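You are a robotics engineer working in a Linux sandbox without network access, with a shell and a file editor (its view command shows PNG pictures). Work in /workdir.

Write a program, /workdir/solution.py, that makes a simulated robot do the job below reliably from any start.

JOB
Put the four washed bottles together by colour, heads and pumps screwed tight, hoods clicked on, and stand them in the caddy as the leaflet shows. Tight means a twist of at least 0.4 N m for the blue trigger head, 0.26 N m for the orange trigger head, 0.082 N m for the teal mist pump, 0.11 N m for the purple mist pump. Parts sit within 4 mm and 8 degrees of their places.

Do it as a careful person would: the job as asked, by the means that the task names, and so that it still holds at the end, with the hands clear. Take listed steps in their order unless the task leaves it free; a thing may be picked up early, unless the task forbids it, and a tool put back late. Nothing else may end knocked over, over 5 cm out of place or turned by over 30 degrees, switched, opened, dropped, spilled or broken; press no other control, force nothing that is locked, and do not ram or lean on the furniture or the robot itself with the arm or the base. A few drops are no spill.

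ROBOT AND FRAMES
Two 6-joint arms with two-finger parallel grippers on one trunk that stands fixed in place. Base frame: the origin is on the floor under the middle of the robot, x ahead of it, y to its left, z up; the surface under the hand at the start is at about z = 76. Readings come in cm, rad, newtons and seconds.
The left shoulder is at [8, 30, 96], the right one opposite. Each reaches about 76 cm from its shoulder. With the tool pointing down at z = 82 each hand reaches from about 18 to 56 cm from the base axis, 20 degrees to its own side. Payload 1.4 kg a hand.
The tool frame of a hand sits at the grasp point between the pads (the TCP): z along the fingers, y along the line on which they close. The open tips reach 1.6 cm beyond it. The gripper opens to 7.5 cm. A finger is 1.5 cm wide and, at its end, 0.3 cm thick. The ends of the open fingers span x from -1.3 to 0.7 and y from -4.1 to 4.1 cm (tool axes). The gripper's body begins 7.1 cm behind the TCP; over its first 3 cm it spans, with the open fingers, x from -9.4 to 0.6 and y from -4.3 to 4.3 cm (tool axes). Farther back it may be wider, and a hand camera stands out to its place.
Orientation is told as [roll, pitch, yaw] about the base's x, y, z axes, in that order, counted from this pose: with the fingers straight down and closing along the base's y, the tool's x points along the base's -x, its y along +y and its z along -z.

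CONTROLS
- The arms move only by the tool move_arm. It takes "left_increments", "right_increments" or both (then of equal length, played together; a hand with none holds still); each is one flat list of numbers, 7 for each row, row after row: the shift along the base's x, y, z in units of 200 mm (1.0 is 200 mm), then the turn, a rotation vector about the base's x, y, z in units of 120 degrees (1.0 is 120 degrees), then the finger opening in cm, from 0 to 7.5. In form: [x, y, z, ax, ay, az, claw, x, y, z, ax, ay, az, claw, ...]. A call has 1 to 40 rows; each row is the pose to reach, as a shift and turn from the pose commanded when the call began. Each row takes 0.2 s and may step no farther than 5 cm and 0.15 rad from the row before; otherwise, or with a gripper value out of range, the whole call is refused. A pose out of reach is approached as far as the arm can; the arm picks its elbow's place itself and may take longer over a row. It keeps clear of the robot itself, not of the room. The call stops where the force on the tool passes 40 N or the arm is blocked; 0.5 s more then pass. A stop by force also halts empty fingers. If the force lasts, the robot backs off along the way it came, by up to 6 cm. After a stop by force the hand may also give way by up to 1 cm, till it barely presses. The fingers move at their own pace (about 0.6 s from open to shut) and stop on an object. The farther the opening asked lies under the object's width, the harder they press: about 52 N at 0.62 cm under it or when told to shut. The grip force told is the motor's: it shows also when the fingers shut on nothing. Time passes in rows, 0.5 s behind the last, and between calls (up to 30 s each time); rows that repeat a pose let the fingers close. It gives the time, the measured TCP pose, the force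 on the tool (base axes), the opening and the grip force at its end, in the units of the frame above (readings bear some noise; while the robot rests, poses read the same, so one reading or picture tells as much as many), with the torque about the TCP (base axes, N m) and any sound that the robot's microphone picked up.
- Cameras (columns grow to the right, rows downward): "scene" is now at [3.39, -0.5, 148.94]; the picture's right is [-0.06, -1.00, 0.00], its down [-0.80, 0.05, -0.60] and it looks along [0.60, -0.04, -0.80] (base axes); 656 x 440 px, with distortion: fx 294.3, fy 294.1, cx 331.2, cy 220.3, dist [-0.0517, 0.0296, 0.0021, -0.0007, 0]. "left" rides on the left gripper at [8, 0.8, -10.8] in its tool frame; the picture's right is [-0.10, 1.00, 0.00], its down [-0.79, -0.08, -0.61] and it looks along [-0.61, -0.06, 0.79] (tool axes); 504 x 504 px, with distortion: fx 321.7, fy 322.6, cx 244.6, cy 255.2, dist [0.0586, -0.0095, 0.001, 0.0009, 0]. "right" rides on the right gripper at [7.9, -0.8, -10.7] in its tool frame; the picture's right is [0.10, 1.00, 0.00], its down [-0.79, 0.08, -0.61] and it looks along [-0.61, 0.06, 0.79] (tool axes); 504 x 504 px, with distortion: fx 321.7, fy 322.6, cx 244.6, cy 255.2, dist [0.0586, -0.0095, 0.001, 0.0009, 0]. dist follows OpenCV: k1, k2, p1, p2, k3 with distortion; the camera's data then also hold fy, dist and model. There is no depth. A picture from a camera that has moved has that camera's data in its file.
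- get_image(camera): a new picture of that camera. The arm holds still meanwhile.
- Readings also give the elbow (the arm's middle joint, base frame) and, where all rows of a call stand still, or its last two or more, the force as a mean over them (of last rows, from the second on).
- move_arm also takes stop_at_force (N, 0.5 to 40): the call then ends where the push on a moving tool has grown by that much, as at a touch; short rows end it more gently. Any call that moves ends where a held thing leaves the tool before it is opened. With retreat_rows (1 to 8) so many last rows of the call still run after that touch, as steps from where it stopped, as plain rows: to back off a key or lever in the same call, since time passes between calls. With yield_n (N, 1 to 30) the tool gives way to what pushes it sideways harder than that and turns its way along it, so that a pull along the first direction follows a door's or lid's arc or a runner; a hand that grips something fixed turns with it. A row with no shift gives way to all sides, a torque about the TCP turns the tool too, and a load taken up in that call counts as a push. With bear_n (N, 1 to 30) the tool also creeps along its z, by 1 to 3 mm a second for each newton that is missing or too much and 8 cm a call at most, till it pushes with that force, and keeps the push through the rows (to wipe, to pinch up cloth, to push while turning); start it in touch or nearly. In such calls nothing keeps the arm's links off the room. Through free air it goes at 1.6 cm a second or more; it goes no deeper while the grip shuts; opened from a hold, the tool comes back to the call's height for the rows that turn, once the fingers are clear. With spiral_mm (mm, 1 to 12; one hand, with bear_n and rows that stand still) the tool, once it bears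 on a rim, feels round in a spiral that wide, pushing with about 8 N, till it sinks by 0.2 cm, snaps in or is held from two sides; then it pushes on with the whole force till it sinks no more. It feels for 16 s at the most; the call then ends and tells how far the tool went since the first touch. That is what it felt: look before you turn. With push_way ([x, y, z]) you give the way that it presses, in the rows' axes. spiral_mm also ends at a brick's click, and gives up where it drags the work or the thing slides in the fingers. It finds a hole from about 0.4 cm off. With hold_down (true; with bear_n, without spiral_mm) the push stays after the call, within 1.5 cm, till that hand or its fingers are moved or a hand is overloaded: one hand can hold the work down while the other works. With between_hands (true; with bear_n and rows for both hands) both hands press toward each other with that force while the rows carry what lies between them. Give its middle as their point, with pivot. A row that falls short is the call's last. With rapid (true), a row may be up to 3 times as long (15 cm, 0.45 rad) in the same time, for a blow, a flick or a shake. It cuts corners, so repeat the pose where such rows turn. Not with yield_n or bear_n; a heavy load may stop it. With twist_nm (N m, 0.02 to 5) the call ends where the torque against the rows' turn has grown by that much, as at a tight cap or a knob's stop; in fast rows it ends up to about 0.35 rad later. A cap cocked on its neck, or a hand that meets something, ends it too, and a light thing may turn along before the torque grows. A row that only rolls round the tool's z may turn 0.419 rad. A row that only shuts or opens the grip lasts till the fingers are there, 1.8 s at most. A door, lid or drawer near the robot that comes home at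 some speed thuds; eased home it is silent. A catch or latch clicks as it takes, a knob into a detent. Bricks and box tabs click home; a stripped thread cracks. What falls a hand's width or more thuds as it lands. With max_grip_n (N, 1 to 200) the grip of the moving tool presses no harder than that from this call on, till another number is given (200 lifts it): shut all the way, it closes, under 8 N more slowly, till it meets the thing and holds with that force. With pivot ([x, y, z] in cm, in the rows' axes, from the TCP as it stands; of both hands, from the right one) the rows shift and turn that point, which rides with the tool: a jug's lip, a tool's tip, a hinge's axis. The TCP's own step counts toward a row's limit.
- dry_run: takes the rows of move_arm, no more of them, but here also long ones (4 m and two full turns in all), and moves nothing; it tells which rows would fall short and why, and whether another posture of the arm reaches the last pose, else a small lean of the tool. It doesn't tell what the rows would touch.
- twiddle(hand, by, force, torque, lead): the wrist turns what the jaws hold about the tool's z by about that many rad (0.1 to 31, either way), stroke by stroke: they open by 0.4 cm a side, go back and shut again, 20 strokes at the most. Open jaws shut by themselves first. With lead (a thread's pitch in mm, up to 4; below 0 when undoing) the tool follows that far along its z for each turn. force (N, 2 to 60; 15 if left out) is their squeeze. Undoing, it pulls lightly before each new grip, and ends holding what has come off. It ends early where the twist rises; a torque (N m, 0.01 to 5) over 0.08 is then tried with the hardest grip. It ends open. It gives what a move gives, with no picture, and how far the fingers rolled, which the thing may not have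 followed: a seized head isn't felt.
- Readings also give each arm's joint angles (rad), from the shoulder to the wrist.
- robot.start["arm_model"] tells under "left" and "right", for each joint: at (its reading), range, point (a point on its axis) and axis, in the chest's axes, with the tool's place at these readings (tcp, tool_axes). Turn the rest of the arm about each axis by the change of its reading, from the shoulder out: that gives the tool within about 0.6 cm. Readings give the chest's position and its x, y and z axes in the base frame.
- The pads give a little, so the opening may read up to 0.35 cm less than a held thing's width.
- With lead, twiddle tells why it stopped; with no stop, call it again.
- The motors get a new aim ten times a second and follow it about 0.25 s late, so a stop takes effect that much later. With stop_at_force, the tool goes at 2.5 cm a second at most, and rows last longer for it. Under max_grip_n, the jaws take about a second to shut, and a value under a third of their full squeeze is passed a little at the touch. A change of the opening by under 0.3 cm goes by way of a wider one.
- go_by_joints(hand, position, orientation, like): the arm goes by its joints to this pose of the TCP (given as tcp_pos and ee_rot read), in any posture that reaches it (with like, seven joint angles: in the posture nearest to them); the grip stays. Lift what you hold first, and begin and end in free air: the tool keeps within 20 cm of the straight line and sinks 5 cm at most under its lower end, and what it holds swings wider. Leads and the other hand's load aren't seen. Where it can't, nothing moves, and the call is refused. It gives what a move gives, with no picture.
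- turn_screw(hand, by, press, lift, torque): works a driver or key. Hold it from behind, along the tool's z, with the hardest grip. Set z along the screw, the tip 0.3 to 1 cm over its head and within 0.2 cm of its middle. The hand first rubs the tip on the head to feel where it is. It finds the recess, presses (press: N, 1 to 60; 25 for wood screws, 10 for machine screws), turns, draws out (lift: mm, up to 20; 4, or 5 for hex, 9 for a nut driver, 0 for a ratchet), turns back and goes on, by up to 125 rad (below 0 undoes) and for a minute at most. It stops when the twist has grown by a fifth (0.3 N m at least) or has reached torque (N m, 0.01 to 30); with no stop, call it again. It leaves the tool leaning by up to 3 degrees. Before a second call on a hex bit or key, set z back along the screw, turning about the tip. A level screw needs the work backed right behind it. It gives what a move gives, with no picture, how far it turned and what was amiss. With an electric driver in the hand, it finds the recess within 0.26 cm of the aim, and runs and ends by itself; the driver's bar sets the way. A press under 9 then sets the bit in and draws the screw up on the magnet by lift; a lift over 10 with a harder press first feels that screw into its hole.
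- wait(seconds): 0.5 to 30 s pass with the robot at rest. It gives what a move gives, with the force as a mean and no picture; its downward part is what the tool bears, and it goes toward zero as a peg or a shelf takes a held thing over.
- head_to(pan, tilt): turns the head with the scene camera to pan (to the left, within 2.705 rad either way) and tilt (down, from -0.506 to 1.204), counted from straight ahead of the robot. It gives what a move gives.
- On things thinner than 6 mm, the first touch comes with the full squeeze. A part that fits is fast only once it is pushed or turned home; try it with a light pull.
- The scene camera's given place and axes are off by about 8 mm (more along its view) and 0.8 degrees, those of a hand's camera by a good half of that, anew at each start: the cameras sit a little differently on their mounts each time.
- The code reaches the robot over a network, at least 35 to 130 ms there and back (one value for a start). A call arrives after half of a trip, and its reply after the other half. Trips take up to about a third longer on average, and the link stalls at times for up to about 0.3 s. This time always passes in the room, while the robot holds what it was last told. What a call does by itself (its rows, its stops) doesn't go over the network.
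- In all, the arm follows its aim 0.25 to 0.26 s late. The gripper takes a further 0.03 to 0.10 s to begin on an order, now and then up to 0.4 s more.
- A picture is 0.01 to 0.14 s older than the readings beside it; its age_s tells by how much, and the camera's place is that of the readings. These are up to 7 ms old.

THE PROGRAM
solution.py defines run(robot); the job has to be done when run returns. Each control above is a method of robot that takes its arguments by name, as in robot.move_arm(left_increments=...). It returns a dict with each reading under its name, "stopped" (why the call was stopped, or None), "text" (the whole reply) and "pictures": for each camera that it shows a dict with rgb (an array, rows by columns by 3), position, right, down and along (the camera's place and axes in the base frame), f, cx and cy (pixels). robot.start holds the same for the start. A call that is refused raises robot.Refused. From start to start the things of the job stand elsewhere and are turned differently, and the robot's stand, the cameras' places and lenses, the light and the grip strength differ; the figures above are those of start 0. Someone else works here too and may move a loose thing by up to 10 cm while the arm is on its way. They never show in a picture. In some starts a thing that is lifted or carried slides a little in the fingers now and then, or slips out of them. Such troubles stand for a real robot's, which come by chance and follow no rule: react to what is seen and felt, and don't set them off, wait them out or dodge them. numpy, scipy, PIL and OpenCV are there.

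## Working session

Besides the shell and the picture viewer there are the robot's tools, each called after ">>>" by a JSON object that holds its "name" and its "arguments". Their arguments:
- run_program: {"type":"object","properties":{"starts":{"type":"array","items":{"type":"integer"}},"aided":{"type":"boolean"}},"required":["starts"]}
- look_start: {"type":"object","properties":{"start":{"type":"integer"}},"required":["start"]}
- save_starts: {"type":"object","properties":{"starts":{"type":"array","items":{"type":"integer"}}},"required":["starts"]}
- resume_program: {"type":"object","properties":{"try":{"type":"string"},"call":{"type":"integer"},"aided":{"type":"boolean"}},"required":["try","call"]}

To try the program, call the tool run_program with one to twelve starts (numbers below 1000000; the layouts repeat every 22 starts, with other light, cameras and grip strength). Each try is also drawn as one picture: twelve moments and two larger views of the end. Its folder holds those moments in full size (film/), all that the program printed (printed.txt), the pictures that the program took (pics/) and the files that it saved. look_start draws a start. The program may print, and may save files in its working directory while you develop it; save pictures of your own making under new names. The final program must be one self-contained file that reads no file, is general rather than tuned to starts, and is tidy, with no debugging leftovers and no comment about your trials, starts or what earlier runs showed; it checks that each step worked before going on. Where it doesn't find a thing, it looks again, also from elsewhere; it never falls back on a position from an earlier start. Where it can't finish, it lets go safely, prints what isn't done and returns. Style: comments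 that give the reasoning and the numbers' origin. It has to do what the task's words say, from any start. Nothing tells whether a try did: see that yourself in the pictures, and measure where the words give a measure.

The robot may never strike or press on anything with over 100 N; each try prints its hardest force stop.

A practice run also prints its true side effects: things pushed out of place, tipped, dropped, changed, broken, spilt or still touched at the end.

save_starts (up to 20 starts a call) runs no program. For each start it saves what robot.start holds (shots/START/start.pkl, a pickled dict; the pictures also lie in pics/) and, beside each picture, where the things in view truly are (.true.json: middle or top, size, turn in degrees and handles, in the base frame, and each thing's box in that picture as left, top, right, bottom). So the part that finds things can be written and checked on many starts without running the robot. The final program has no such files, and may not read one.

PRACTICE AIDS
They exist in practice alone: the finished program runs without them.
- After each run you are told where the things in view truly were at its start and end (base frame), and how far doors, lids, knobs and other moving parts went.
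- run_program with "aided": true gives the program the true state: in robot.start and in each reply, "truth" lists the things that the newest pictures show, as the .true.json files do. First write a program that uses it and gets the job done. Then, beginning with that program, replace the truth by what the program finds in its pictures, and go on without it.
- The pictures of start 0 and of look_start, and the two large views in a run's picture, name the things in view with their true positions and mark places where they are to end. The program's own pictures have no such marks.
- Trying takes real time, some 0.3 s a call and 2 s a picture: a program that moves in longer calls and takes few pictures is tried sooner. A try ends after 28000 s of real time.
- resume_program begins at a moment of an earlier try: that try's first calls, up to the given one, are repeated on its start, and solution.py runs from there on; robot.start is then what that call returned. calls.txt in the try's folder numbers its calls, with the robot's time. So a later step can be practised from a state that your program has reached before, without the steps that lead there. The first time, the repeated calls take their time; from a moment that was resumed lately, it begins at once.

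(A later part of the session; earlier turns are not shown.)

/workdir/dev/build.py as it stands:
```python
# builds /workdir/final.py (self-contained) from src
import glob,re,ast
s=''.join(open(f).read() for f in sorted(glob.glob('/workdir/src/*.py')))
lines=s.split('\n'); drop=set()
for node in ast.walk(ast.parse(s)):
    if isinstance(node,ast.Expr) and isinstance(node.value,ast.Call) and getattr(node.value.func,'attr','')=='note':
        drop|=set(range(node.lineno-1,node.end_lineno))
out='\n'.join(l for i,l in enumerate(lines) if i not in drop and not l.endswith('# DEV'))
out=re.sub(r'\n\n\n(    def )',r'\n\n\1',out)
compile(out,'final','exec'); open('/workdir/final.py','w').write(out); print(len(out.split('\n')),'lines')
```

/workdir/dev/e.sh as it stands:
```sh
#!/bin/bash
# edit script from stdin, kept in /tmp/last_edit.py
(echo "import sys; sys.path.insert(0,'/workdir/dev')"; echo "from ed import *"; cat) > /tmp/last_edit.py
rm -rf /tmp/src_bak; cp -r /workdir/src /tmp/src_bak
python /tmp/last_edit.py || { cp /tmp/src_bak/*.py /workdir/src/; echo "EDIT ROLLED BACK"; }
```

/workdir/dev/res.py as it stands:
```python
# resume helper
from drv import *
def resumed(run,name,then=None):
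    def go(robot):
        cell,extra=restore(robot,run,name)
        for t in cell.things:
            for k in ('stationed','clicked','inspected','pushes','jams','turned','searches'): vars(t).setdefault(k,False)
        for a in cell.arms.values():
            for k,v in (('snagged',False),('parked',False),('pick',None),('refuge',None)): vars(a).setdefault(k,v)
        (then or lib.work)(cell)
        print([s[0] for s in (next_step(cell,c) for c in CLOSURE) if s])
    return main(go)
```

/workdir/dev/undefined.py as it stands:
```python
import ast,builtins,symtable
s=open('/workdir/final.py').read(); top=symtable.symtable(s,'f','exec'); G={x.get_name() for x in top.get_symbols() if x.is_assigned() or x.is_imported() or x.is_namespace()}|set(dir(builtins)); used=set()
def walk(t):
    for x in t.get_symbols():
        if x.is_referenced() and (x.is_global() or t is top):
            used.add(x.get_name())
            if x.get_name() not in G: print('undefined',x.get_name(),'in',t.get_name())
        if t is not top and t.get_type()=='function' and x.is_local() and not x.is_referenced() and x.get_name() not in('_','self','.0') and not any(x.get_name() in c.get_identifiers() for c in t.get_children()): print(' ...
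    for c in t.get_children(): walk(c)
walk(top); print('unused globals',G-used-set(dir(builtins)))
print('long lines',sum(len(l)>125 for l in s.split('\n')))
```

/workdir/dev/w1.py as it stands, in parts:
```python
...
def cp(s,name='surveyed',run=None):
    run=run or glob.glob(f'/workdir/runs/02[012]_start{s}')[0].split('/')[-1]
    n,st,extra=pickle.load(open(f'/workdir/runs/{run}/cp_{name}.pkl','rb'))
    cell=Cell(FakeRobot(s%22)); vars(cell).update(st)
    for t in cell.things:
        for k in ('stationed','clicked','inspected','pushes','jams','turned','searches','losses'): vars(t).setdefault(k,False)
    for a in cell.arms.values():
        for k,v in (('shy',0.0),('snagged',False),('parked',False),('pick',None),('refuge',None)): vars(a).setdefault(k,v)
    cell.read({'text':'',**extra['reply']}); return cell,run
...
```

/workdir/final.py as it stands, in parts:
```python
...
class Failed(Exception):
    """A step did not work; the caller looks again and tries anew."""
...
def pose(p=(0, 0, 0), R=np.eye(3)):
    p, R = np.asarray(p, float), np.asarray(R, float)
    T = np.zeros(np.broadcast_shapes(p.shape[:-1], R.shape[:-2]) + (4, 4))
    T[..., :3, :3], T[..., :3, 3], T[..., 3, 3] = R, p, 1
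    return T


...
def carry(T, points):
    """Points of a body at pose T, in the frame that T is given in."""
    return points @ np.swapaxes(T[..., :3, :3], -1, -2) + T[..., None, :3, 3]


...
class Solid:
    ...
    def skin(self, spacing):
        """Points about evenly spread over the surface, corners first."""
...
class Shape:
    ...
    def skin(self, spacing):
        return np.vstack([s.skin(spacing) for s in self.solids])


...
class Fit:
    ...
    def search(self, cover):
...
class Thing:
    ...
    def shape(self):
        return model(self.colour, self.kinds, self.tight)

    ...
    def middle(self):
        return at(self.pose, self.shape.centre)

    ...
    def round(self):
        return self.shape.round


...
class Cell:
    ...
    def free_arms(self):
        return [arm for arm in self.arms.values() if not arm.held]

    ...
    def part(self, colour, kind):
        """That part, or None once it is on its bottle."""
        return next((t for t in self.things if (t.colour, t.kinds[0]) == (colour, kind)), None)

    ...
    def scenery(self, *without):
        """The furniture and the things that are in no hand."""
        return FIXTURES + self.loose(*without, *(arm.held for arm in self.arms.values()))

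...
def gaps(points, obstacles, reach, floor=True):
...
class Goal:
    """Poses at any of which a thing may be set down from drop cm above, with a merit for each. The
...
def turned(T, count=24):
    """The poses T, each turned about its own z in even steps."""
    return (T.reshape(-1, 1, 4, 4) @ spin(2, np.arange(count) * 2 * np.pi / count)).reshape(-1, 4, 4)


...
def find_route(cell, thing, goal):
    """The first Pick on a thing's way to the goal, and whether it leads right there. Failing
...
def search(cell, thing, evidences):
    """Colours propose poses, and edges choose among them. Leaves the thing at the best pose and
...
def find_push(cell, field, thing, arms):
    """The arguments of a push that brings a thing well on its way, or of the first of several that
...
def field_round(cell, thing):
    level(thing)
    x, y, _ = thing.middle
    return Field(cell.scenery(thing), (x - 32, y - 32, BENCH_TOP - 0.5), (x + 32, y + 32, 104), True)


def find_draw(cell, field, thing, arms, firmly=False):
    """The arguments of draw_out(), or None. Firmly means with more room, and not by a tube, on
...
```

View /workdir/v/a.png

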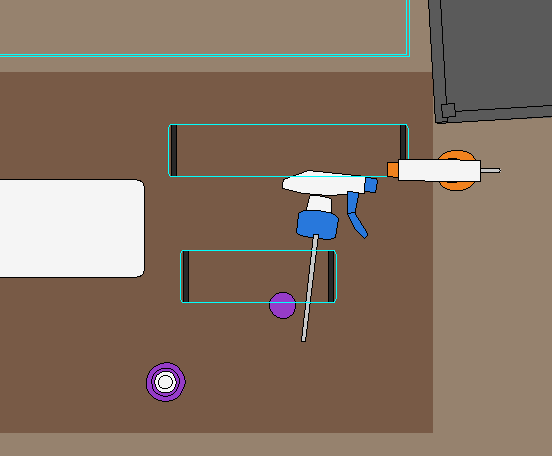

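```bash
cd /workdir; bash dev/e.sh <<'E'
sub('f_cell', "self.missing, self.inspected, self.stationed = True, False, False", "self.missing, self.inspected, self.stationed, self.stuck = True, False, False, False")
sub('i_shift', '''    if not found:
        raise Failed(f'neither a grasp nor a push frees the {thing}')''', '''    if not found:
        thing.stuck = True
        raise Failed(f'neither a grasp nor a push frees the {thing}')''')
sub('i_shift', '''        if thing.colour not in colours or thing is arm.held or thing.missing or thing.standing or thing.pushes > 15:
            continue
''', '''        if thing.colour not in colours or thing is arm.held or thing.missing or thing.pushes > 15:
            continue
        if thing.standing and not (thing.stuck and thing.kinds == ('hood',)):
            continue
''')
E
sed -i "s/'searches','losses')/'searches','losses','stuck')/" dev/w1.py; grep -n "losses" dev/res.py dev/drv.py | head; cd dev; cat > w14.py <<'E'
from w1 import *
cell,run=cp(111,'f2','034_start111')
cell2,_=cp(111,'s7','034_start111')
h=cell.part('purple','hood'); cell.things.remove(cell.part('blue','head'))
print([str(a.held) for a in cell2.arms.values()])
h2=cell2.part('purple','hood'); cell2.things.remove(cell2.part('blue','head'))
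for x,y in [(-6.4,-25.5),(-4,-23),(-4,-28),(-1,-23),(1.5,-21),(1.5,-27),(-1,-32),(2,-33),(-2,-15.5),(2,-15.5),(6,-25)]:
    h.pose=pose([x,y,76.6]); t=time.time(); h2.pose=h.pose
    g=gaps(carry(h.pose,h.shape.skin(.3)),cell.scenery(h),9,False).min()
    if g<.1: print(x,y,'collides'); continue
    b=cell.part('purple','body')
    p,direct=find_route(cell,h,Goal(turned(b.pose@pose([0,0,HOOD_SEAT])),2.5,twisting=4))
    r='route' if p else None
    if not r:
        field=field_round(cell,h)
        r='draw' if find_draw(cell,field,h,cell.free_arms()) else 'push' if find_push(cell,field,h,cell.free_arms()) else None
    if not r:
        r='tube' if find_push(cell2,field_round(cell2,h2),h2,[cell2.arms['right']]) else None
    print(x,y,f'gap {g:.1f}',r,f'{time.time()-t:.0f}s',flush=True)
E
timeout 500 python w14.py
```

```text
['None', 'purple pump']
-6.4 -25.5 gap 2.8 draw 2s
-4 -23 gap 4.3 tube 14s
-4 -28 gap 0.3 tube 14s
-1 -23 gap 4.3 tube 12s
1.5 -21 gap 3.6 tube 18s
1.5 -27 gap 3.0 tube 19s
-1 -32 gap 1.3 route 2s
2 -33 gap 2.2 route 2s
-2 -15.5 gap 0.7 tube 20s
2 -15.5 gap 0.7 tube 19s
6 -25 gap 7.2 tube 10s
```

```bash
cd /workdir; grep -l "is not where it was" runs/0{2[7-9],3*}_start*/log.txt | while read f; do d=$(dirname $f); echo "$(basename $d): $(grep -m3 'is not where it was' $f | tr -s ' ' | tr '\n' ';')"; done; ls -d runs/0{2[7-9],3*}_start* | wc -l; cd dev; cat > w15.py <<'E'
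from w1 import *
import re
for r in sys.argv[1:]:
    L=[l for l in open(f'/workdir/runs/{r}/log.txt') if 'STEP' in l or 'FAILED' in l]
    s=f=0
    for l in L:
        if 'STEP' in l: s+=1
        else:
            f+=1
            m=re.search('the (\w+) (\w+) is not where',l)
            if m:
                try:
                    a=cp(0,f's{s}',r)[0].part(*m.groups()); b=cp(0,f's{s+1}',r)[0].part(*m.groups())
                    print(r,m.groups(),a.middle.round(1),a.pose[:3,2].round(2),'->',b.middle.round(1),b.pose[:3,2].round(2))
                except Exception as e: print(r,m.groups(),repr(e)[:60])
E
python w15.py $(cd ../runs; grep -l "is not where it was" 0{2[7-9],3*}_start*/log.txt | xargs -n1 dirname)
```

```text
027_start45:  FAILED the teal body is not where it was; FAILED the blue head is not where it was;
027_start46:  FAILED the orange head is not where it was;
027_start48:  FAILED the orange head is not where it was; FAILED the orange bottle is not where it was;
027_start49:  FAILED the orange bottle is not where it was;
029_start53:  FAILED the orange head is not where it was;
029_start54:  FAILED the orange head is not where it was;
029_start58:  FAILED the purple body is not where it was; FAILED the orange bottle is not where it was;
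029_start59:  FAILED the orange head is not where it was;
030_start62:  FAILED the blue body is not where it was;
030_start63:  FAILED the orange body is not where it was;
032_start76:  FAILED the orange head is not where it was;
032_start81:  FAILED the purple bottle is not where it was; FAILED the blue body is not where it was; FAILED the blue head is not where it was;
032_start88:  FAILED the purple body is not where it was;
033_start100:  FAILED the orange head is not where it was;
033_start107:  FAILED the teal hood is not where it was;
034_start110:  FAILED the orange head is not where it was;
034_start111:  FAILED the purple hood is not where it was; FAILED the blue body is not where it was;
034_start120:  FAILED the orange head is not where it was;
43
027_start45 ('teal', 'body') [11.3 22.1 81.1] [-0.01 -0.    1.  ] -> [11.4 22.  81. ] [ 0.01 -0.01  1.  ]
027_start45 ('blue', 'head') [  6.  -28.   78.4] [ 0.57  0.76 -0.33] -> [  6.3 -27.4  78.1] [ 1.   -0.01  0.04]
027_start46 ('orange', 'head') [ 11.9 -28.8  77.9] [ 0.93  0.23 -0.3 ] -> [ 11.9 -28.8  77.9] [ 0.93  0.21 -0.31]
027_start48 ('orange', 'head') [ 20.  -50.3  77.9] [-0.42 -0.89 -0.2 ] -> [ 20.3 -50.6  77.7] [-0.41 -0.9  -0.18]
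027_start48 ('orange', 'bottle') AttributeError("'NoneType' object has no attribute 'middle'"
027_start49 ('orange', 'bottle') AttributeError("'NoneType' object has no attribute 'middle'"
029_start53 ('orange', 'head') [  5.1 -40.9  77.4] [ 0.73 -0.65 -0.2 ] -> [  5.2 -40.8  77.5] [ 0.74 -0.65 -0.2 ]
029_start54 ('orange', 'head') [ 11.7 -37.7  78.8] [ 0.4  -0.9   0.17] -> [-10.8  -8.6  78.2] [ 0.16 -0.95 -0.26]
029_start58 ('purple', 'body') [18.8 26.7 77.7] [ 1.   -0.05 -0.02] -> [-9.5 28.6 78.5] [ 0.1  -0.99  0.02]
029_start58 ('orange', 'bottle') FileNotFoundError(2, 'No such file or directory')
029_start59 ('orange', 'head') [-13.5 -16.5 101.7] [-0.    0.01  1.  ] -> [-14.5  12.8  78.3] [-0.92 -0.35 -0.19]
030_start62 ('blue', 'body') [-5.  49.3 78.7] [ 0.23  0.97 -0.04] -> [-5.2 48.8 79.1] [ 0.23  0.97 -0.02]
030_start63 ('orange', 'body') [-13.8 -26.2  82.4] [-0.    0.02  1.  ] -> [-10.9 -33.   82.6] [-0.03 -0.02  1.  ]
032_start76 ('orange', 'head') [ 11.8 -37.7  78.8] [ 0.39 -0.9   0.17] -> [-11.6   8.6  78.3] [ 0.34 -0.92 -0.21]
032_start81 ('purple', 'bottle') AttributeError("'NoneType' object has no attribute 'middle'"
032_start81 ('blue', 'body') [-12.3  -9.3  84.7] [-0.    0.01  1.  ] -> [-13.5 -12.2  82.6] [0.01 0.01 1.  ]
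032_start81 ('blue', 'head') AttributeError("'NoneType' object has no attribute 'middle'"
032_start81 ('purple', 'bottle') FileNotFoundError(2, 'No such file or directory')
032_start88 ('purple', 'body') [-7.9 35.  81.2] [ 0.01 -0.    1.  ] -> [-11.  -30.1  78.5] [-0.26  0.97 -0.01]
033_start100 ('orange', 'head') [ -0.2 -37.1  78.1] [-0.96  0.19 -0.23] -> [ -0.2 -37.1  78.2] [-0.96  0.19 -0.22]
033_start107 ('teal', 'hood') [-10.9 -12.5  78. ] [-0.03 -0.02  1.  ] -> [-14.7 -19.3  77.8] [-0.   -0.02  1.  ]
034_start110 ('orange', 'head') [  9.6 -30.6  78.2] [ 0.97 -0.07 -0.21] -> [  9.8 -30.5  78.1] [ 0.97 -0.04 -0.25]
034_start111 ('purple', 'hood') [-14.9 -25.1  77.8] [-0.02 -0.01  1.  ] -> [ -6.4 -25.5  77.9] [-0.01 -0.01  1.  ]
034_start111 ('blue', 'body') TypeError("'NoneType' object is not subscriptable")
034_start120 ('orange', 'head') [ 11.9 -37.7  78.9] [ 0.41 -0.89  0.18] -> [-12.3  -5.6  78.2] [-0.43 -0.88 -0.22]/workdir/dev/w15.py:10: SyntaxWarning: invalid escape sequence '\w'
  m=re.search('the (\w+) (\w+) is not where',l)
```

```bash
cd /workdir; bash dev/e.sh <<'E'
sub('i_shift', "cell.arms.values(), firmly=True):", "cell.arms.values(), firmly=thing.pushes < 8):")
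E
python dev/build.py && python dev/undefined.py | tail -2
```

```text
3274 lines
unused globals {'finger', 'run'}
long lines 12
```

>>> {"name": "run_program", "arguments": {"starts": [114,115,122,123,125,127,128,130,131,133,134]}}

```text
start 114: the program ran to its end; ended at 1276 s after 737 calls; force stops 0; side effects: none; picture: runs/035_start114/film.png
truly, at the start (base frame, cm): blue sprayer body middle [55.8, 32.8, 82.4], turned -160.0 degrees; teal mister body middle [42.0, 21.3, 81.0], turned -98.0 degrees; purple mister body middle [36.3, 13.6, 81.0], turned 83.0 degrees; orange sprayer body middle [59.7, 23.6, 82.4], turned 25.0 degrees; blue trigger head middle [55.4, -25.0, 84.7], turned 0.0 degrees; orange trigger head middle [70.7, -51.1, 78.8], turned -23.0 degrees; teal mist pump middle [45.5, -25.0, 82.6], turned -90.0 degrees; purple mist pump middle [45.5, -32.0, 82.6], turned -90.0 degrees; teal spray hood middle [30.2, -17.4, 77.1], turned -94.0 degrees; purple spray hood middle [37.2, -33.5, 77.8], turned -55.0 degrees; brown work mat middle [47.5, -5.0, 81.3], turned -90.0 degrees; bottle caddy middle [49.5, -5.0, 78.4], turned -90.0 degrees; left bench drawer middle [49.8, 18.0, 63.3], slid to 0.0 (shut 0.0, open 31.0); right bench drawer middle [49.8, -44.0, 63.3], slid to 0.0 (shut 0.0, open 31.0); bottle leaflet middle [73.5, -20.0, 89.3], turned -90.0 degrees; sponge middle [70.0, 48.0, 77.6]
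truly, at the end (base frame, cm): blue sprayer body middle [49.6, 5.2, 83.2], turned 14.0 degrees; teal mister body middle [49.5, -2.3, 81.8], turned 114.0 degrees; purple mister body middle [49.5, -7.6, 81.8], turned -16.0 degrees; orange sprayer body middle [49.5, -15.4, 83.2], turned 25.0 degrees; blue trigger head middle [49.6, 5.8, 85.8], turned -90.0 degrees; orange trigger head middle [49.5, -14.8, 85.8], turned -90.0 degrees; teal mist pump middle [49.5, -2.3, 83.3], turned -4.0 degrees; purple mist pump middle [49.5, -7.6, 83.3], turned -25.0 degrees; teal spray hood middle [49.5, -2.3, 87.7], turned -140.0 degrees; purple spray hood middle [49.5, -7.6, 87.7], turned -101.0 degrees; blue gym shorts middle [50.7, 67.9, 79.5], its own corners (two of the hem, then the upper outer ends) [[51.9, 72.2, 76.1], [40.2, 71.5, 76.1], [39.0, 60.6, 76.5], [53.6, 58.1, 76.2]], the middle of its top edge [43.3, 65.3, 76.2], 18% lying open
truly, parts that move: left bench drawer slides from 0 (shut) to 310 (open) mm: 0 at the start, 0 to 0 on the way, 0 at the end; right bench drawer slides from 0 (shut) to 310 (open) mm: 0 at the start, 0 to 0 on the way, 0 at the end; kitchen scale tare button slides from 0 (shut) to 2 (open) mm: -0 at the start, -0 to -0 on the way, -0 at the end
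All four bottles stand finished in the caddy.

start 115: the program ran to its end; ended at 1544 s after 865 calls; force stops 0; side effects: none; picture: runs/035_start115/film.png
truly, at the start (base frame, cm): blue sprayer body middle [35.9, 3.1, 82.4], turned -50.0 degrees; teal mister body middle [45.6, 15.4, 81.0], turned -90.0 degrees; purple mister body middle [47.6, 38.3, 80.4], turned 108.0 degrees; orange sprayer body middle [73.7, 16.8, 78.5], turned 79.0 degrees; blue trigger head middle [53.2, -28.9, 79.0], turned -144.0 degrees; orange trigger head middle [55.4, -37.0, 84.7], turned 0.0 degrees; teal mist pump middle [45.5, -25.0, 82.6], turned -90.0 degrees; purple mist pump middle [45.5, -32.0, 82.6], turned -90.0 degrees; teal spray hood middle [41.1, -17.1, 77.8], turned -73.0 degrees; purple spray hood middle [37.2, -32.6, 77.8], turned 26.0 degrees; blue gym shorts middle [50.7, 67.9, 79.5], its own corners (two of the hem, then the upper outer ends) [[51.9, 72.2, 76.1], [40.3, 71.5, 76.1], [39.1, 60.6, 76.5], [53.7, 58.1, 76.2]], the middle of its top edge [43.3, 65.3, 76.2], 18% lying open; right bench drawer middle [49.8, -44.0, 63.3], slid to 0.0 (shut 0.0, open 31.0)
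truly, at the end (base frame, cm): blue sprayer body middle [49.4, 5.2, 83.2], turned 2.0 degrees; teal mister body middle [49.6, -2.2, 81.8], turned -148.0 degrees; purple mister body middle [49.5, -7.7, 81.8], turned 109.0 degrees; orange sprayer body middle [49.4, -15.3, 83.2], turned 105.0 degrees; blue trigger head middle [49.4, 5.8, 85.8], turned -89.0 degrees; orange trigger head middle [49.4, -14.7, 85.8], turned -90.0 degrees; teal mist pump middle [49.6, -2.2, 83.3], turned 136.0 degrees; purple mist pump middle [49.5, -7.7, 83.3], turned -54.0 degrees; teal spray hood middle [49.6, -2.2, 87.7], turned 35.0 degrees; purple spray hood middle [49.5, -7.7, 87.7], turned 38.0 degrees; blue gym shorts middle [50.7, 67.9, 79.5], its own corners (two of the hem, then the upper outer ends) [[51.9, 72.2, 76.1], [40.3, 71.5, 76.1], [39.1, 60.6, 76.5], [53.7, 58.1, 76.2]], the middle of its top edge [43.3, 65.3, 76.2], 18% lying open
truly, parts that move: right bench drawer slides from 0 (shut) to 310 (open) mm: 0 at the start, 0 to 0 on the way, 0 at the end; left bench drawer slides from 0 (shut) to 310 (open) mm: 0 at the start, 0 to 0 on the way, 0 at the end; kitchen scale tare button slides from 0 (shut) to 2 (open) mm: -0 at the start, -0 to -0 on the way, -0 at the end
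the left arm cannot go straight there; trying again
the orange body lies otherwise than it seemed; trying again
All four bottles stand finished in the caddy.

start 122: the program ran to its end; ended at 1824 s after 975 calls; force stops 0; side effects: none; picture: runs/035_start122/film.png
truly, at the start (base frame, cm): blue sprayer body middle [40.6, 41.2, 82.4], turned 31.0 degrees; teal mister body middle [50.6, 42.3, 81.0], turned 169.0 degrees; purple mister body middle [73.2, 17.7, 77.6], turned -92.0 degrees; orange sprayer body middle [55.3, 52.2, 78.5], turned -171.0 degrees; blue trigger head middle [57.5, -18.5, 79.0], turned -83.0 degrees; orange trigger head middle [58.8, -32.3, 79.0], turned -101.0 degrees; teal mist pump middle [50.5, -15.0, 82.6], turned -90.0 degrees; purple mist pump middle [50.5, -22.0, 82.6], turned -90.0 degrees; teal spray hood middle [46.8, -14.0, 77.8], turned -94.0 degrees; purple spray hood middle [46.4, -27.5, 77.8], turned 9.0 degrees; bottle caddy middle [54.5, 5.0, 78.4], turned -90.0 degrees; brown work mat middle [52.5, 5.0, 81.3], turned -90.0 degrees
truly, at the end (base frame, cm): blue sprayer body middle [54.7, 15.2, 83.2], turned -57.0 degrees; teal mister body middle [54.6, 7.8, 81.8], turned -99.0 degrees; purple mister body middle [54.8, 2.2, 81.8], turned -158.0 degrees; orange sprayer body middle [54.7, -5.1, 83.2], turned 60.0 degrees; blue trigger head middle [54.7, 15.8, 85.8], turned -89.0 degrees; orange trigger head middle [54.7, -4.5, 85.8], turned -90.0 degrees; teal mist pump middle [54.6, 7.8, 83.3], turned 135.0 degrees; purple mist pump middle [54.8, 2.2, 83.3], turned 100.0 degrees; teal spray hood middle [54.6, 7.8, 87.7], turned -48.0 degrees; purple spray hood middle [54.8, 2.2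, 87.7], turned 92.0 degrees
truly, parts that move: left bench drawer slides from 0 (shut) to 310 (open) mm: 0 at the start, 0 to 0 on the way, 0 at the end; right bench drawer slides from 0 (shut) to 310 (open) mm: 0 at the start, 0 to 0 on the way, 0 at the end; kitchen scale tare button slides from 0 (shut) to 2 (open) mm: -0 at the start, -0 to -0 on the way, -0 at the end
the teal hood lies otherwise than it seemed; trying again
the teal hood lies otherwise than it seemed; trying again
the orange head is not where it was; trying again
All four bottles stand finished in the caddy.

start 123: the program ran to its end; ended at 1264 s after 738 calls; force stops 0; side effects: none; picture: runs/035_start123/film.png
truly, at the start (base frame, cm): blue sprayer body middle [39.3, 36.8, 82.4], turned -122.0 degrees; teal mister body middle [33.3, -5.5, 81.0], turned 4.0 degrees; purple mister body middle [60.8, 13.1, 81.0], turned 101.0 degrees; orange sprayer body middle [39.7, 16.9, 82.4], turned 38.0 degrees; blue trigger head middle [55.4, -20.0, 84.7], turned 0.0 degrees; orange trigger head middle [56.4, -54.0, 79.2], turned -162.0 degrees; teal mist pump middle [45.5, -20.0, 82.6], turned -90.0 degrees; purple mist pump middle [45.5, -27.0, 82.6], turned -90.0 degrees; teal spray hood middle [30.4, -14.8, 77.2], turned -62.0 degrees; purple spray hood middle [38.3, -29.4, 77.8], turned -64.0 degrees; left bench drawer middle [49.8, 23.0, 63.3], slid to 0.0 (shut 0.0, open 31.0); right bench drawer middle [49.8, -39.0, 63.3], slid to 0.0 (shut 0.0, open 31.0); brown work mat middle [47.5, 0.0, 81.3], turned -90.0 degrees; bottle caddy middle [49.5, 0.0, 78.4], turned -90.0 degrees; bottle leaflet middle [73.5, -15.0, 89.3], turned -90.0 degrees; sponge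 middle [70.0, 53.0, 77.6]
truly, at the end (base frame, cm): blue sprayer body middle [49.5, 10.1, 83.2], turned -49.0 degrees; teal mister body middle [49.4, 2.8, 81.8], turned -153.0 degrees; purple mister body middle [49.4, -2.7, 81.8], turned 4.0 degrees; orange sprayer body middle [49.6, -10.1, 83.2], turned 36.0 degrees; blue trigger head middle [49.5, 10.7, 85.8], turned -90.0 degrees; orange trigger head middle [49.6, -9.5, 85.8], turned -89.0 degrees; teal mist pump middle [49.4, 2.8, 83.3], turned -117.0 degrees; purple mist pump middle [49.4, -2.7, 83.3], turned 173.0 degrees; teal spray hood middle [49.4, 2.8, 87.7], turned 77.0 degrees; purple spray hood middle [49.4, -2.7, 87.7], turned -1.0 degrees; blue gym shorts middle [50.7, 72.9, 79.5], its own corners (two of the hem, then the upper outer ends) [[51.9, 77.2, 76.1], [40.2, 76.5, 76.1], [39.0, 65.6, 76.5], [53.6, 63.1, 76.2]], the middle of its top edge [43.3, 70.3, 76.2], 18% lying open
truly, parts that move: left bench drawer slides from 0 (shut) to 310 (open) mm: 0 at the start, 0 to 0 on the way, 0 at the end; right bench drawer slides from 0 (shut) to 310 (open) mm: 0 at the start, 0 to 0 on the way, 0 at the end; kitchen scale tare button slides from 0 (shut) to 2 (open) mm: -0 at the start, -0 to -0 on the way, -0 at the end
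All four bottles stand finished in the caddy.

start 125: the program ran to its end; ended at 1121 s after 632 calls; force stops 0; side effects: none; picture: runs/035_start125/film.png
truly, at the start (base frame, cm): blue sprayer body middle [53.8, -1.5, 82.4], turned -52.0 degrees; teal mister body middle [28.7, -25.6, 81.0], turned -163.0 degrees; purple mister body middle [36.8, 7.4, 81.0], turned -121.0 degrees; orange sprayer body middle [29.9, 0.1, 82.4], turned -38.0 degrees; blue trigger head middle [50.4, -35.0, 84.7], turned 0.0 degrees; orange trigger head middle [47.1, -51.6, 79.0], turned -122.0 degrees; teal mist pump middle [40.5, -35.0, 82.6], turned -90.0 degrees; purple mist pump middle [40.5, -42.0, 82.6], turned -90.0 degrees; teal spray hood middle [32.4, -37.8, 77.8], turned -114.0 degrees; purple spray hood middle [35.1, -46.4, 77.8], turned 35.0 degrees; sponge middle [65.0, 38.0, 77.6]; blue gym shorts middle [45.7, 57.9, 79.5], its own corners (two of the hem, then the upper outer ends) [[46.9, 62.2, 76.1], [35.2, 61.5, 76.1], [34.0, 50.6, 76.5], [48.6, 48.1, 76.2]], the middle of its top edge [38.3, 55.3, 76.2], 18% lying open; left bench drawer middle [44.8, 8.0, 63.3], slid to 0.0 (shut 0.0, open 31.0); right bench drawer middle [44.8, -54.0, 63.3], slid to 0.0 (shut 0.0, open 31.0)
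truly, at the end (base frame, cm): blue sprayer body middle [44.6, -4.9, 83.2], turned 22.0 degrees; teal mister body middle [44.5, -12.3, 81.8], turned 65.0 degrees; purple mister body middle [44.6, -17.8, 81.8], turned -179.0 degrees; orange sprayer body middle [44.6, -25.2, 83.2], turned -145.0 degrees; blue trigger head middle [44.6, -4.3, 85.8], turned -91.0 degrees; orange trigger head middle [44.6, -24.6, 85.8], turned -91.0 degrees; teal mist pump middle [44.5, -12.3, 83.3], turned -91.0 degrees; purple mist pump middle [44.6, -17.8, 83.3], turned -103.0 degrees; teal spray hood middle [44.5, -12.3, 87.7], turned 64.0 degrees; purple spray hood middle [44.6, -17.8, 87.7], turned -54.0 degrees; blue gym shorts middle [45.7, 57.9, 79.5], its own corners (two of the hem, then the upper outer ends) [[46.9, 62.2, 76.1], [35.2, 61.5, 76.1], [34.0, 50.6, 76.5], [48.6, 48.1, 76.2]], the middle of its top edge [38.3, 55.3, 76.2], 18% lying open
truly, parts that move: left bench drawer slides from 0 (shut) to 310 (open) mm: 0 at the start, 0 to 0 on the way, 0 at the end; right bench drawer slides from 0 (shut) to 310 (open) mm: 0 at the start, 0 to 0 on the way, 0 at the end
All four bottles stand finished in the caddy.

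start 127: the program ran to its end; ended at 1993 s after 900 calls; force stops 0; side effects: none; picture: runs/035_start127/film.png
truly, at the start (base frame, cm): blue sprayer body middle [34.5, -1.9, 82.4], turned -142.0 degrees; teal mister body middle [31.2, 14.7, 81.0], turned 157.0 degrees; purple mister body middle [57.1, 19.7, 81.0], turned -114.0 degrees; orange sprayer body middle [50.6, 31.9, 82.4], turned -162.0 degrees; blue trigger head middle [48.0, -27.9, 79.0], turned -80.0 degrees; orange trigger head middle [50.4, -37.0, 84.7], turned 0.0 degrees; teal mist pump middle [40.5, -25.0, 82.6], turned -90.0 degrees; purple mist pump middle [40.5, -32.0, 82.6], turned -90.0 degrees; teal spray hood middle [29.7, -20.2, 77.8], turned 59.0 degrees; purple spray hood middle [30.8, -33.3, 77.8], turned 169.0 degrees; brown work mat middle [42.5, -5.0, 81.3], turned -90.0 degrees; bottle caddy middle [44.5, -5.0, 78.4], turned -90.0 degrees; blue gym shorts middle [45.7, 67.9, 79.5], its own corners (two of the hem, then the upper outer ends) [[46.9, 72.2, 76.1], [35.3, 71.5, 76.1], [34.1, 60.6, 76.5], [48.7, 58.1, 76.2]], the middle of its top edge [38.3, 65.3, 76.2], 18% lying open; bottle leaflet middle [68.5, -20.0, 89.3], turned -90.0 degrees; sponge middle [65.0, 48.0, 77.6]
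truly, at the end (base frame, cm): 
truly, parts that move: left bench drawer slides from 0 (shut) to 310 (open) mm: 0 at the start, 0 to 0 on the way, 0 at the end; right bench drawer slides from 0 (shut) to 310 (open) mm: 0 at the start, 0 to 0 on the way, 0 at the end; kitchen scale tare button slides from 0 (shut) to 2 (open) mm: -0 at the start, -0 to -0 on the way, -0 at the end
neither a grasp nor a push frees the blue head; trying again
neither a grasp nor a push frees the blue head; trying again
the blue head lies otherwise than it seemed; trying again
neither a grasp nor a push frees the orange head; trying again
neither a grasp nor a push frees the orange head; trying again
neither a grasp nor a push frees the orange head; trying again
neither a grasp nor a push frees the orange head; trying again
neither a grasp nor a push frees the orange head; trying again
neither a grasp nor a push frees the orange head; trying again
neither a grasp nor a push frees the orange head; trying again
neither a grasp nor a push frees the orange head; trying again
neither a grasp nor a push frees the orange head; trying again
dev stop: failure cap

start 128: the program ran to its end; ended at 1612 s after 828 calls; force stops 0; side effects: none; picture: runs/035_start128/film.png
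truly, at the start (base frame, cm): blue sprayer body middle [39.3, 43.9, 78.8], turned 167.0 degrees; teal mister body middle [39.2, 19.8, 81.0], turned 28.0 degrees; purple mister body middle [34.0, 4.8, 81.0], turned 142.0 degrees; orange sprayer body middle [54.4, 27.3, 82.4], turned -32.0 degrees; blue trigger head middle [54.7, -24.1, 79.0], turned -14.0 degrees; orange trigger head middle [45.1, -41.7, 79.0], turned -116.0 degrees; teal mist pump middle [40.5, -25.0, 82.6], turned -90.0 degrees; purple mist pump middle [40.5, -32.0, 82.6], turned -90.0 degrees; teal spray hood middle [29.4, -23.8, 77.8], turned 66.0 degrees; purple spray hood middle [36.0, -27.7, 77.8], turned 104.0 degrees; brown work mat middle [42.5, -5.0, 81.3], turned -90.0 degrees; bottle caddy middle [44.5, -5.0, 78.4], turned -90.0 degrees; bottle leaflet middle [68.5, -20.0, 89.3], turned -90.0 degrees; left bench drawer middle [44.8, 18.0, 63.3], slid to 0.0 (shut 0.0, open 31.0); right bench drawer middle [44.8, -44.0, 63.3], slid to 0.0 (shut 0.0, open 31.0)
truly, at the end (base frame, cm): blue sprayer body middle [44.3, 5.2, 83.2], turned 68.0 degrees; teal mister body middle [44.6, -2.3, 81.8], turned -69.0 degrees; purple mister body middle [44.6, -7.9, 81.8], turned -66.0 degrees; orange sprayer body middle [44.5, -15.4, 83.2], turned -10.0 degrees; blue trigger head middle [44.3, 5.9, 85.8], turned -90.0 degrees; orange trigger head middle [44.5, -14.7, 85.8], turned -90.0 degrees; teal mist pump middle [44.6, -2.3, 83.3], turned 2.0 degrees; purple mist pump middle [44.6, -7.9, 83.3], turned -172.0 degrees; teal spray hood middle [44.6, -2.3, 87.7], turned -57.0 degrees; purple spray hood middle [44.6, -7.9, 87.7], turned 15.0 degrees; blue gym shorts middle [45.7, 67.9, 79.5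], its own corners (two of the hem, then the upper outer ends) [[46.9, 72.2, 76.1], [35.3, 71.5, 76.1], [34.1, 60.6, 76.5], [48.7, 58.1, 76.2]], the middle of its top edge [38.3, 65.3, 76.2], 18% lying open
truly, parts that move: left bench drawer slides from 0 (shut) to 310 (open) mm: 0 at the start, 0 to 0 on the way, 0 at the end; right bench drawer slides from 0 (shut) to 310 (open) mm: 0 at the start, 0 to 0 on the way, 0 at the end; soap pump slides from 0 (shut) to 13 (open) mm: -0 at the start, -0 to -0 on the way, -0 at the end
the teal hood is not where it was; trying again
All four bottles stand finished in the caddy.

start 130: the program ran to its end; ended at 1431 s after 816 calls; force stops 0; side effects: none; picture: runs/035_start130/film.png
truly, at the start (base frame, cm): blue sprayer body middle [42.6, 5.6, 82.4], turned -128.0 degrees; teal mister body middle [40.3, 22.2, 81.0], turned 114.0 degrees; purple mister body middle [41.8, 15.7, 81.0], turned -169.0 degrees; orange sprayer body middle [59.5, 23.1, 82.4], turned 173.0 degrees; blue trigger head middle [60.4, -20.0, 84.7], turned 0.0 degrees; orange trigger head middle [39.3, -41.0, 83.1], turned 177.0 degrees; teal mist pump middle [50.5, -20.0, 82.6], turned -90.0 degrees; purple mist pump middle [50.5, -27.0, 82.6], turned -90.0 degrees; teal spray hood middle [38.9, -13.3, 77.8], turned 130.0 degrees; purple spray hood middle [44.5, -30.2, 77.8], turned 73.0 degrees; left bench drawer middle [54.8, 23.0, 63.3], slid to 0.0 (shut 0.0, open 31.0); right bench drawer middle [54.8, -39.0, 63.3], slid to 0.0 (shut 0.0, open 31.0); brown work mat middle [52.5, 0.0, 81.3], turned -90.0 degrees; bottle caddy middle [54.5, 0.0, 78.4], turned -90.0 degrees; bottle leaflet middle [78.5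, -15.0, 89.3], turned -90.0 degrees
truly, at the end (base frame, cm): blue sprayer body middle [54.1, 10.2, 83.2], turned -44.0 degrees; teal mister body middle [54.1, 2.9, 81.8], turned 94.0 degrees; purple mister body middle [54.3, -2.6, 81.8], turned -178.0 degrees; orange sprayer body middle [54.4, -10.0, 83.2], turned 110.0 degrees; blue trigger head middle [54.1, 10.8, 85.8], turned -89.0 degrees; orange trigger head middle [54.4, -9.4, 85.8], turned -89.0 degrees; teal mist pump middle [54.1, 2.9, 83.3], turned 42.0 degrees; purple mist pump middle [54.3, -2.6, 83.3], turned 73.0 degrees; teal spray hood middle [54.1, 2.9, 87.7], turned -156.0 degrees; purple spray hood middle [54.3, -2.6, 87.7], turned -35.0 degrees; blue gym shorts middle [55.7, 72.9, 79.5], its own corners (two of the hem, then the upper outer ends) [[56.9, 77.2, 76.1], [45.2, 76.5, 76.1], [44.0, 65.6, 76.5], [58.6, 63.1, 76.2]], the middle of its top edge [48.3, 70.3, 76.2], 18% lying open
truly, parts that move: left bench drawer slides from 0 (shut) to 310 (open) mm: 0 at the start, 0 to 0 on the way, 0 at the end; right bench drawer slides from 0 (shut) to 310 (open) mm: 0 at the start, 0 to 0 on the way, 0 at the end
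the blue bottle does not stand right in the caddy; trying again
the blue bottle does not stand right in the caddy; trying again
All four bottles stand finished in the caddy.

start 131: the program ran to its end; ended at 1230 s after 697 calls; force stops 0; side effects: none; picture: runs/035_start131/film.png
truly, at the start (base frame, cm): blue sprayer body middle [62.2, 7.0, 82.4], turned 156.0 degrees; teal mister body middle [36.5, -6.5, 81.0], turned 11.0 degrees; purple mister body middle [33.3, 15.1, 81.0], turned -118.0 degrees; orange sprayer body middle [40.9, 31.1, 82.4], turned -1.0 degrees; blue trigger head middle [55.4, -25.0, 84.7], turned 0.0 degrees; orange trigger head middle [52.8, -36.3, 79.0], turned -49.0 degrees; teal mist pump middle [45.5, -25.0, 82.6], turned -90.0 degrees; purple mist pump middle [45.5, -32.0, 82.6], turned -90.0 degrees; teal spray hood middle [34.1, -22.9, 77.8], turned -18.0 degrees; purple spray hood middle [38.5, -26.9, 77.8], turned -122.0 degrees; brown work mat middle [47.5, -5.0, 81.3], turned -90.0 degrees; bottle caddy middle [49.5, -5.0, 78.4], turned -90.0 degrees; left bench drawer middle [49.8, 18.0, 63.3], slid to 0.0 (shut 0.0, open 31.0); right bench drawer middle [49.8, -44.0, 63.3], slid to 0.0 (shut 0.0, open 31.0); bottle leaflet middle [73.5, -20.0, 89.3], turned -90.0 degrees; sponge middle [70.0, 48.0, 77.6]
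truly, at the end (base frame, cm): blue sprayer body middle [49.4, 5.2, 83.2], turned 77.0 degrees; teal mister body middle [49.6, -2.3, 81.8], turned 14.0 degrees; purple mister body middle [49.5, -7.7, 81.8], turned -85.0 degrees; orange sprayer body middle [49.6, -15.3, 83.2], turned -177.0 degrees; blue trigger head middle [49.4, 5.8, 85.8], turned -90.0 degrees; orange trigger head middle [49.6, -14.7, 85.8], turned -90.0 degrees; teal mist pump middle [49.6, -2.3, 83.3], turned 62.0 degrees; purple mist pump middle [49.5, -7.7, 83.3], turned 46.0 degrees; teal spray hood middle [49.6, -2.3, 87.7], turned -61.0 degrees; purple spray hood middle [49.5, -7.7, 87.7], turned -147.0 degrees; blue gym shorts middle [50.7, 67.9, 79.5], its own corners (two of the hem, then the upper outer ends) [[51.9, 72.2, 76.1], [40.2, 71.5, 76.1], [39.0, 60.6, 76.5], [53.6, 58.1, 76.2]], the middle of its top edge [43.3, 65.3, 76.2], 18% lying open
truly, parts that move: left bench drawer slides from 0 (shut) to 310 (open) mm: 0 at the start, 0 to 0 on the way, 0 at the end; right bench drawer slides from 0 (shut) to 310 (open) mm: 0 at the start, 0 to 0 on the way, 0 at the end; kitchen scale tare button slides from 0 (shut) to 2 (open) mm: -0 at the start, -0 to -0 on the way, -0 at the end
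All four bottles stand finished in the caddy.

start 133: the program ran to its end; ended at 1548 s after 849 calls; force stops 0; side effects: none; picture: runs/035_start133/film.png
truly, at the start (base frame, cm): blue sprayer body middle [52.9, 12.9, 82.4], turned -35.0 degrees; teal mister body middle [60.9, 7.1, 81.0], turned 124.0 degrees; purple mister body middle [60.3, -1.1, 81.0], turned -74.0 degrees; orange sprayer body middle [37.2, -1.2, 82.4], turned 164.0 degrees; blue trigger head middle [52.1, -35.9, 79.0], turned 92.0 degrees; orange trigger head middle [54.5, -55.5, 82.5], turned -90.0 degrees; teal mist pump middle [45.5, -35.0, 82.6], turned -90.0 degrees; purple mist pump middle [45.5, -42.0, 82.6], turned -90.0 degrees; teal spray hood middle [41.4, -30.8, 77.8], turned 85.0 degrees; purple spray hood middle [34.4, -40.0, 77.8], turned 83.0 degrees; blue gym shorts middle [50.7, 57.9, 79.5], its own corners (two of the hem, then the upper outer ends) [[51.9, 62.2, 76.1], [40.3, 61.5, 76.1], [39.1, 50.6, 76.5], [53.7, 48.1, 76.2]], the middle of its top edge [43.3, 55.3, 76.2], 18% lying open
truly, at the end (base frame, cm): blue sprayer body middle [49.6, -4.9, 83.2], turned -34.0 degrees; teal mister body middle [49.6, -12.3, 81.8], turned -116.0 degrees; purple mister body middle [49.5, -17.8, 81.8], turned 111.0 degrees; orange sprayer body middle [49.4, -25.4, 83.2], turned 172.0 degrees; blue trigger head middle [49.6, -4.3, 85.8], turned -94.0 degrees; orange trigger head middle [49.4, -24.8, 85.8], turned -91.0 degrees; teal mist pump middle [49.6, -12.3, 83.3], turned -59.0 degrees; purple mist pump middle [49.5, -17.8, 83.3], turned -101.0 degrees; teal spray hood middle [49.6, -12.3, 87.7], turned -42.0 degrees; purple spray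 hood middle [49.5, -17.8, 87.7], turned -166.0 degrees; blue gym shorts middle [50.7, 57.9, 79.5], its own corners (two of the hem, then the upper outer ends) [[51.9, 62.2, 76.1], [40.3, 61.5, 76.1], [39.1, 50.6, 76.5], [53.7, 48.1, 76.2]], the middle of its top edge [43.3, 55.3, 76.2], 18% lying open
truly, parts that move: left bench drawer slides from 0 (shut) to 310 (open) mm: 0 at the start, 0 to 0 on the way, 0 at the end; right bench drawer slides from 0 (shut) to 310 (open) mm: 0 at the start, 0 to 0 on the way, 0 at the end; kitchen scale tare button slides from 0 (shut) to 2 (open) mm: -0 at the start, -0 to -0 on the way, -0 at the end
All four bottles stand finished in the caddy.

start 134: the program ran to its end; ended at 1695 s after 987 calls; force stops 0; side effects: none; picture: runs/035_start134/film.png
truly, at the start (base frame, cm): blue sprayer body middle [54.4, 29.4, 82.4], turned -47.0 degrees; teal mister body middle [63.4, 2.7, 77.8], turned -95.0 degrees; purple mister body middle [28.0, 7.1, 81.0], turned -159.0 degrees; orange sprayer body middle [45.1, 15.2, 82.4], turned -109.0 degrees; blue trigger head middle [54.3, -20.6, 78.8], turned 171.0 degrees; orange trigger head middle [52.1, -34.2, 79.3], turned -77.0 degrees; teal mist pump middle [40.5, -25.0, 82.6], turned -90.0 degrees; purple mist pump middle [40.5, -32.0, 82.6], turned -90.0 degrees; teal spray hood middle [25.8, -27.4, 77.2], turned -159.0 degrees; purple spray hood middle [33.5, -33.2, 77.8], turned 128.0 degrees; blue gym shorts middle [45.7, 67.9, 79.5], its own corners (two of the hem, then the upper outer ends) [[46.9, 72.2, 76.1], [35.3, 71.5, 76.1], [34.1, 60.6, 76.5], [48.7, 58.1, 76.2]], the middle of its top edge [38.3, 65.3, 76.2], 18% lying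 open; right bench drawer middle [44.8, -44.0, 63.3], slid to 0.0 (shut 0.0, open 31.0); sponge middle [65.0, 48.0, 77.6]
truly, at the end (base frame, cm): blue sprayer body middle [44.5, 5.1, 83.2], turned 131.0 degrees; teal mister body middle [44.5, -2.0, 81.8], turned -43.0 degrees; purple mister body middle [44.5, -7.7, 81.8], turned 164.0 degrees; orange sprayer body middle [44.7, -15.2, 83.2], turned 67.0 degrees; blue trigger head middle [44.5, 5.7, 85.8], turned -90.0 degrees; orange trigger head middle [44.7, -14.5, 85.8], turned -90.0 degrees; teal mist pump middle [44.5, -2.0, 83.3], turned 4.0 degrees; purple mist pump middle [44.5, -7.7, 83.3], turned -141.0 degrees; teal spray hood middle [44.5, -2.0, 87.7], turned 33.0 degrees; purple spray hood middle [44.5, -7.7, 87.7], turned 114.0 degrees; blue gym shorts middle [45.7, 67.9, 79.5], its own corners (two of the hem, then the upper outer ends) [[46.9, 72.2, 76.1], [35.3, 71.5, 76.1], [34.1, 60.6, 76.5], [48.7, 58.1, 76.2]], the middle of its top edge [38.3, 65.3, 76.2], 18% lying open
truly, parts that move: right bench drawer slides from 0 (shut) to 310 (open) mm: 0 at the start, 0 to 0 on the way, 0 at the end; left bench drawer slides from 0 (shut) to 310 (open) mm: 0 at the start, 0 to 0 on the way, 0 at the end
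All four bottles stand finished in the caddy.
```

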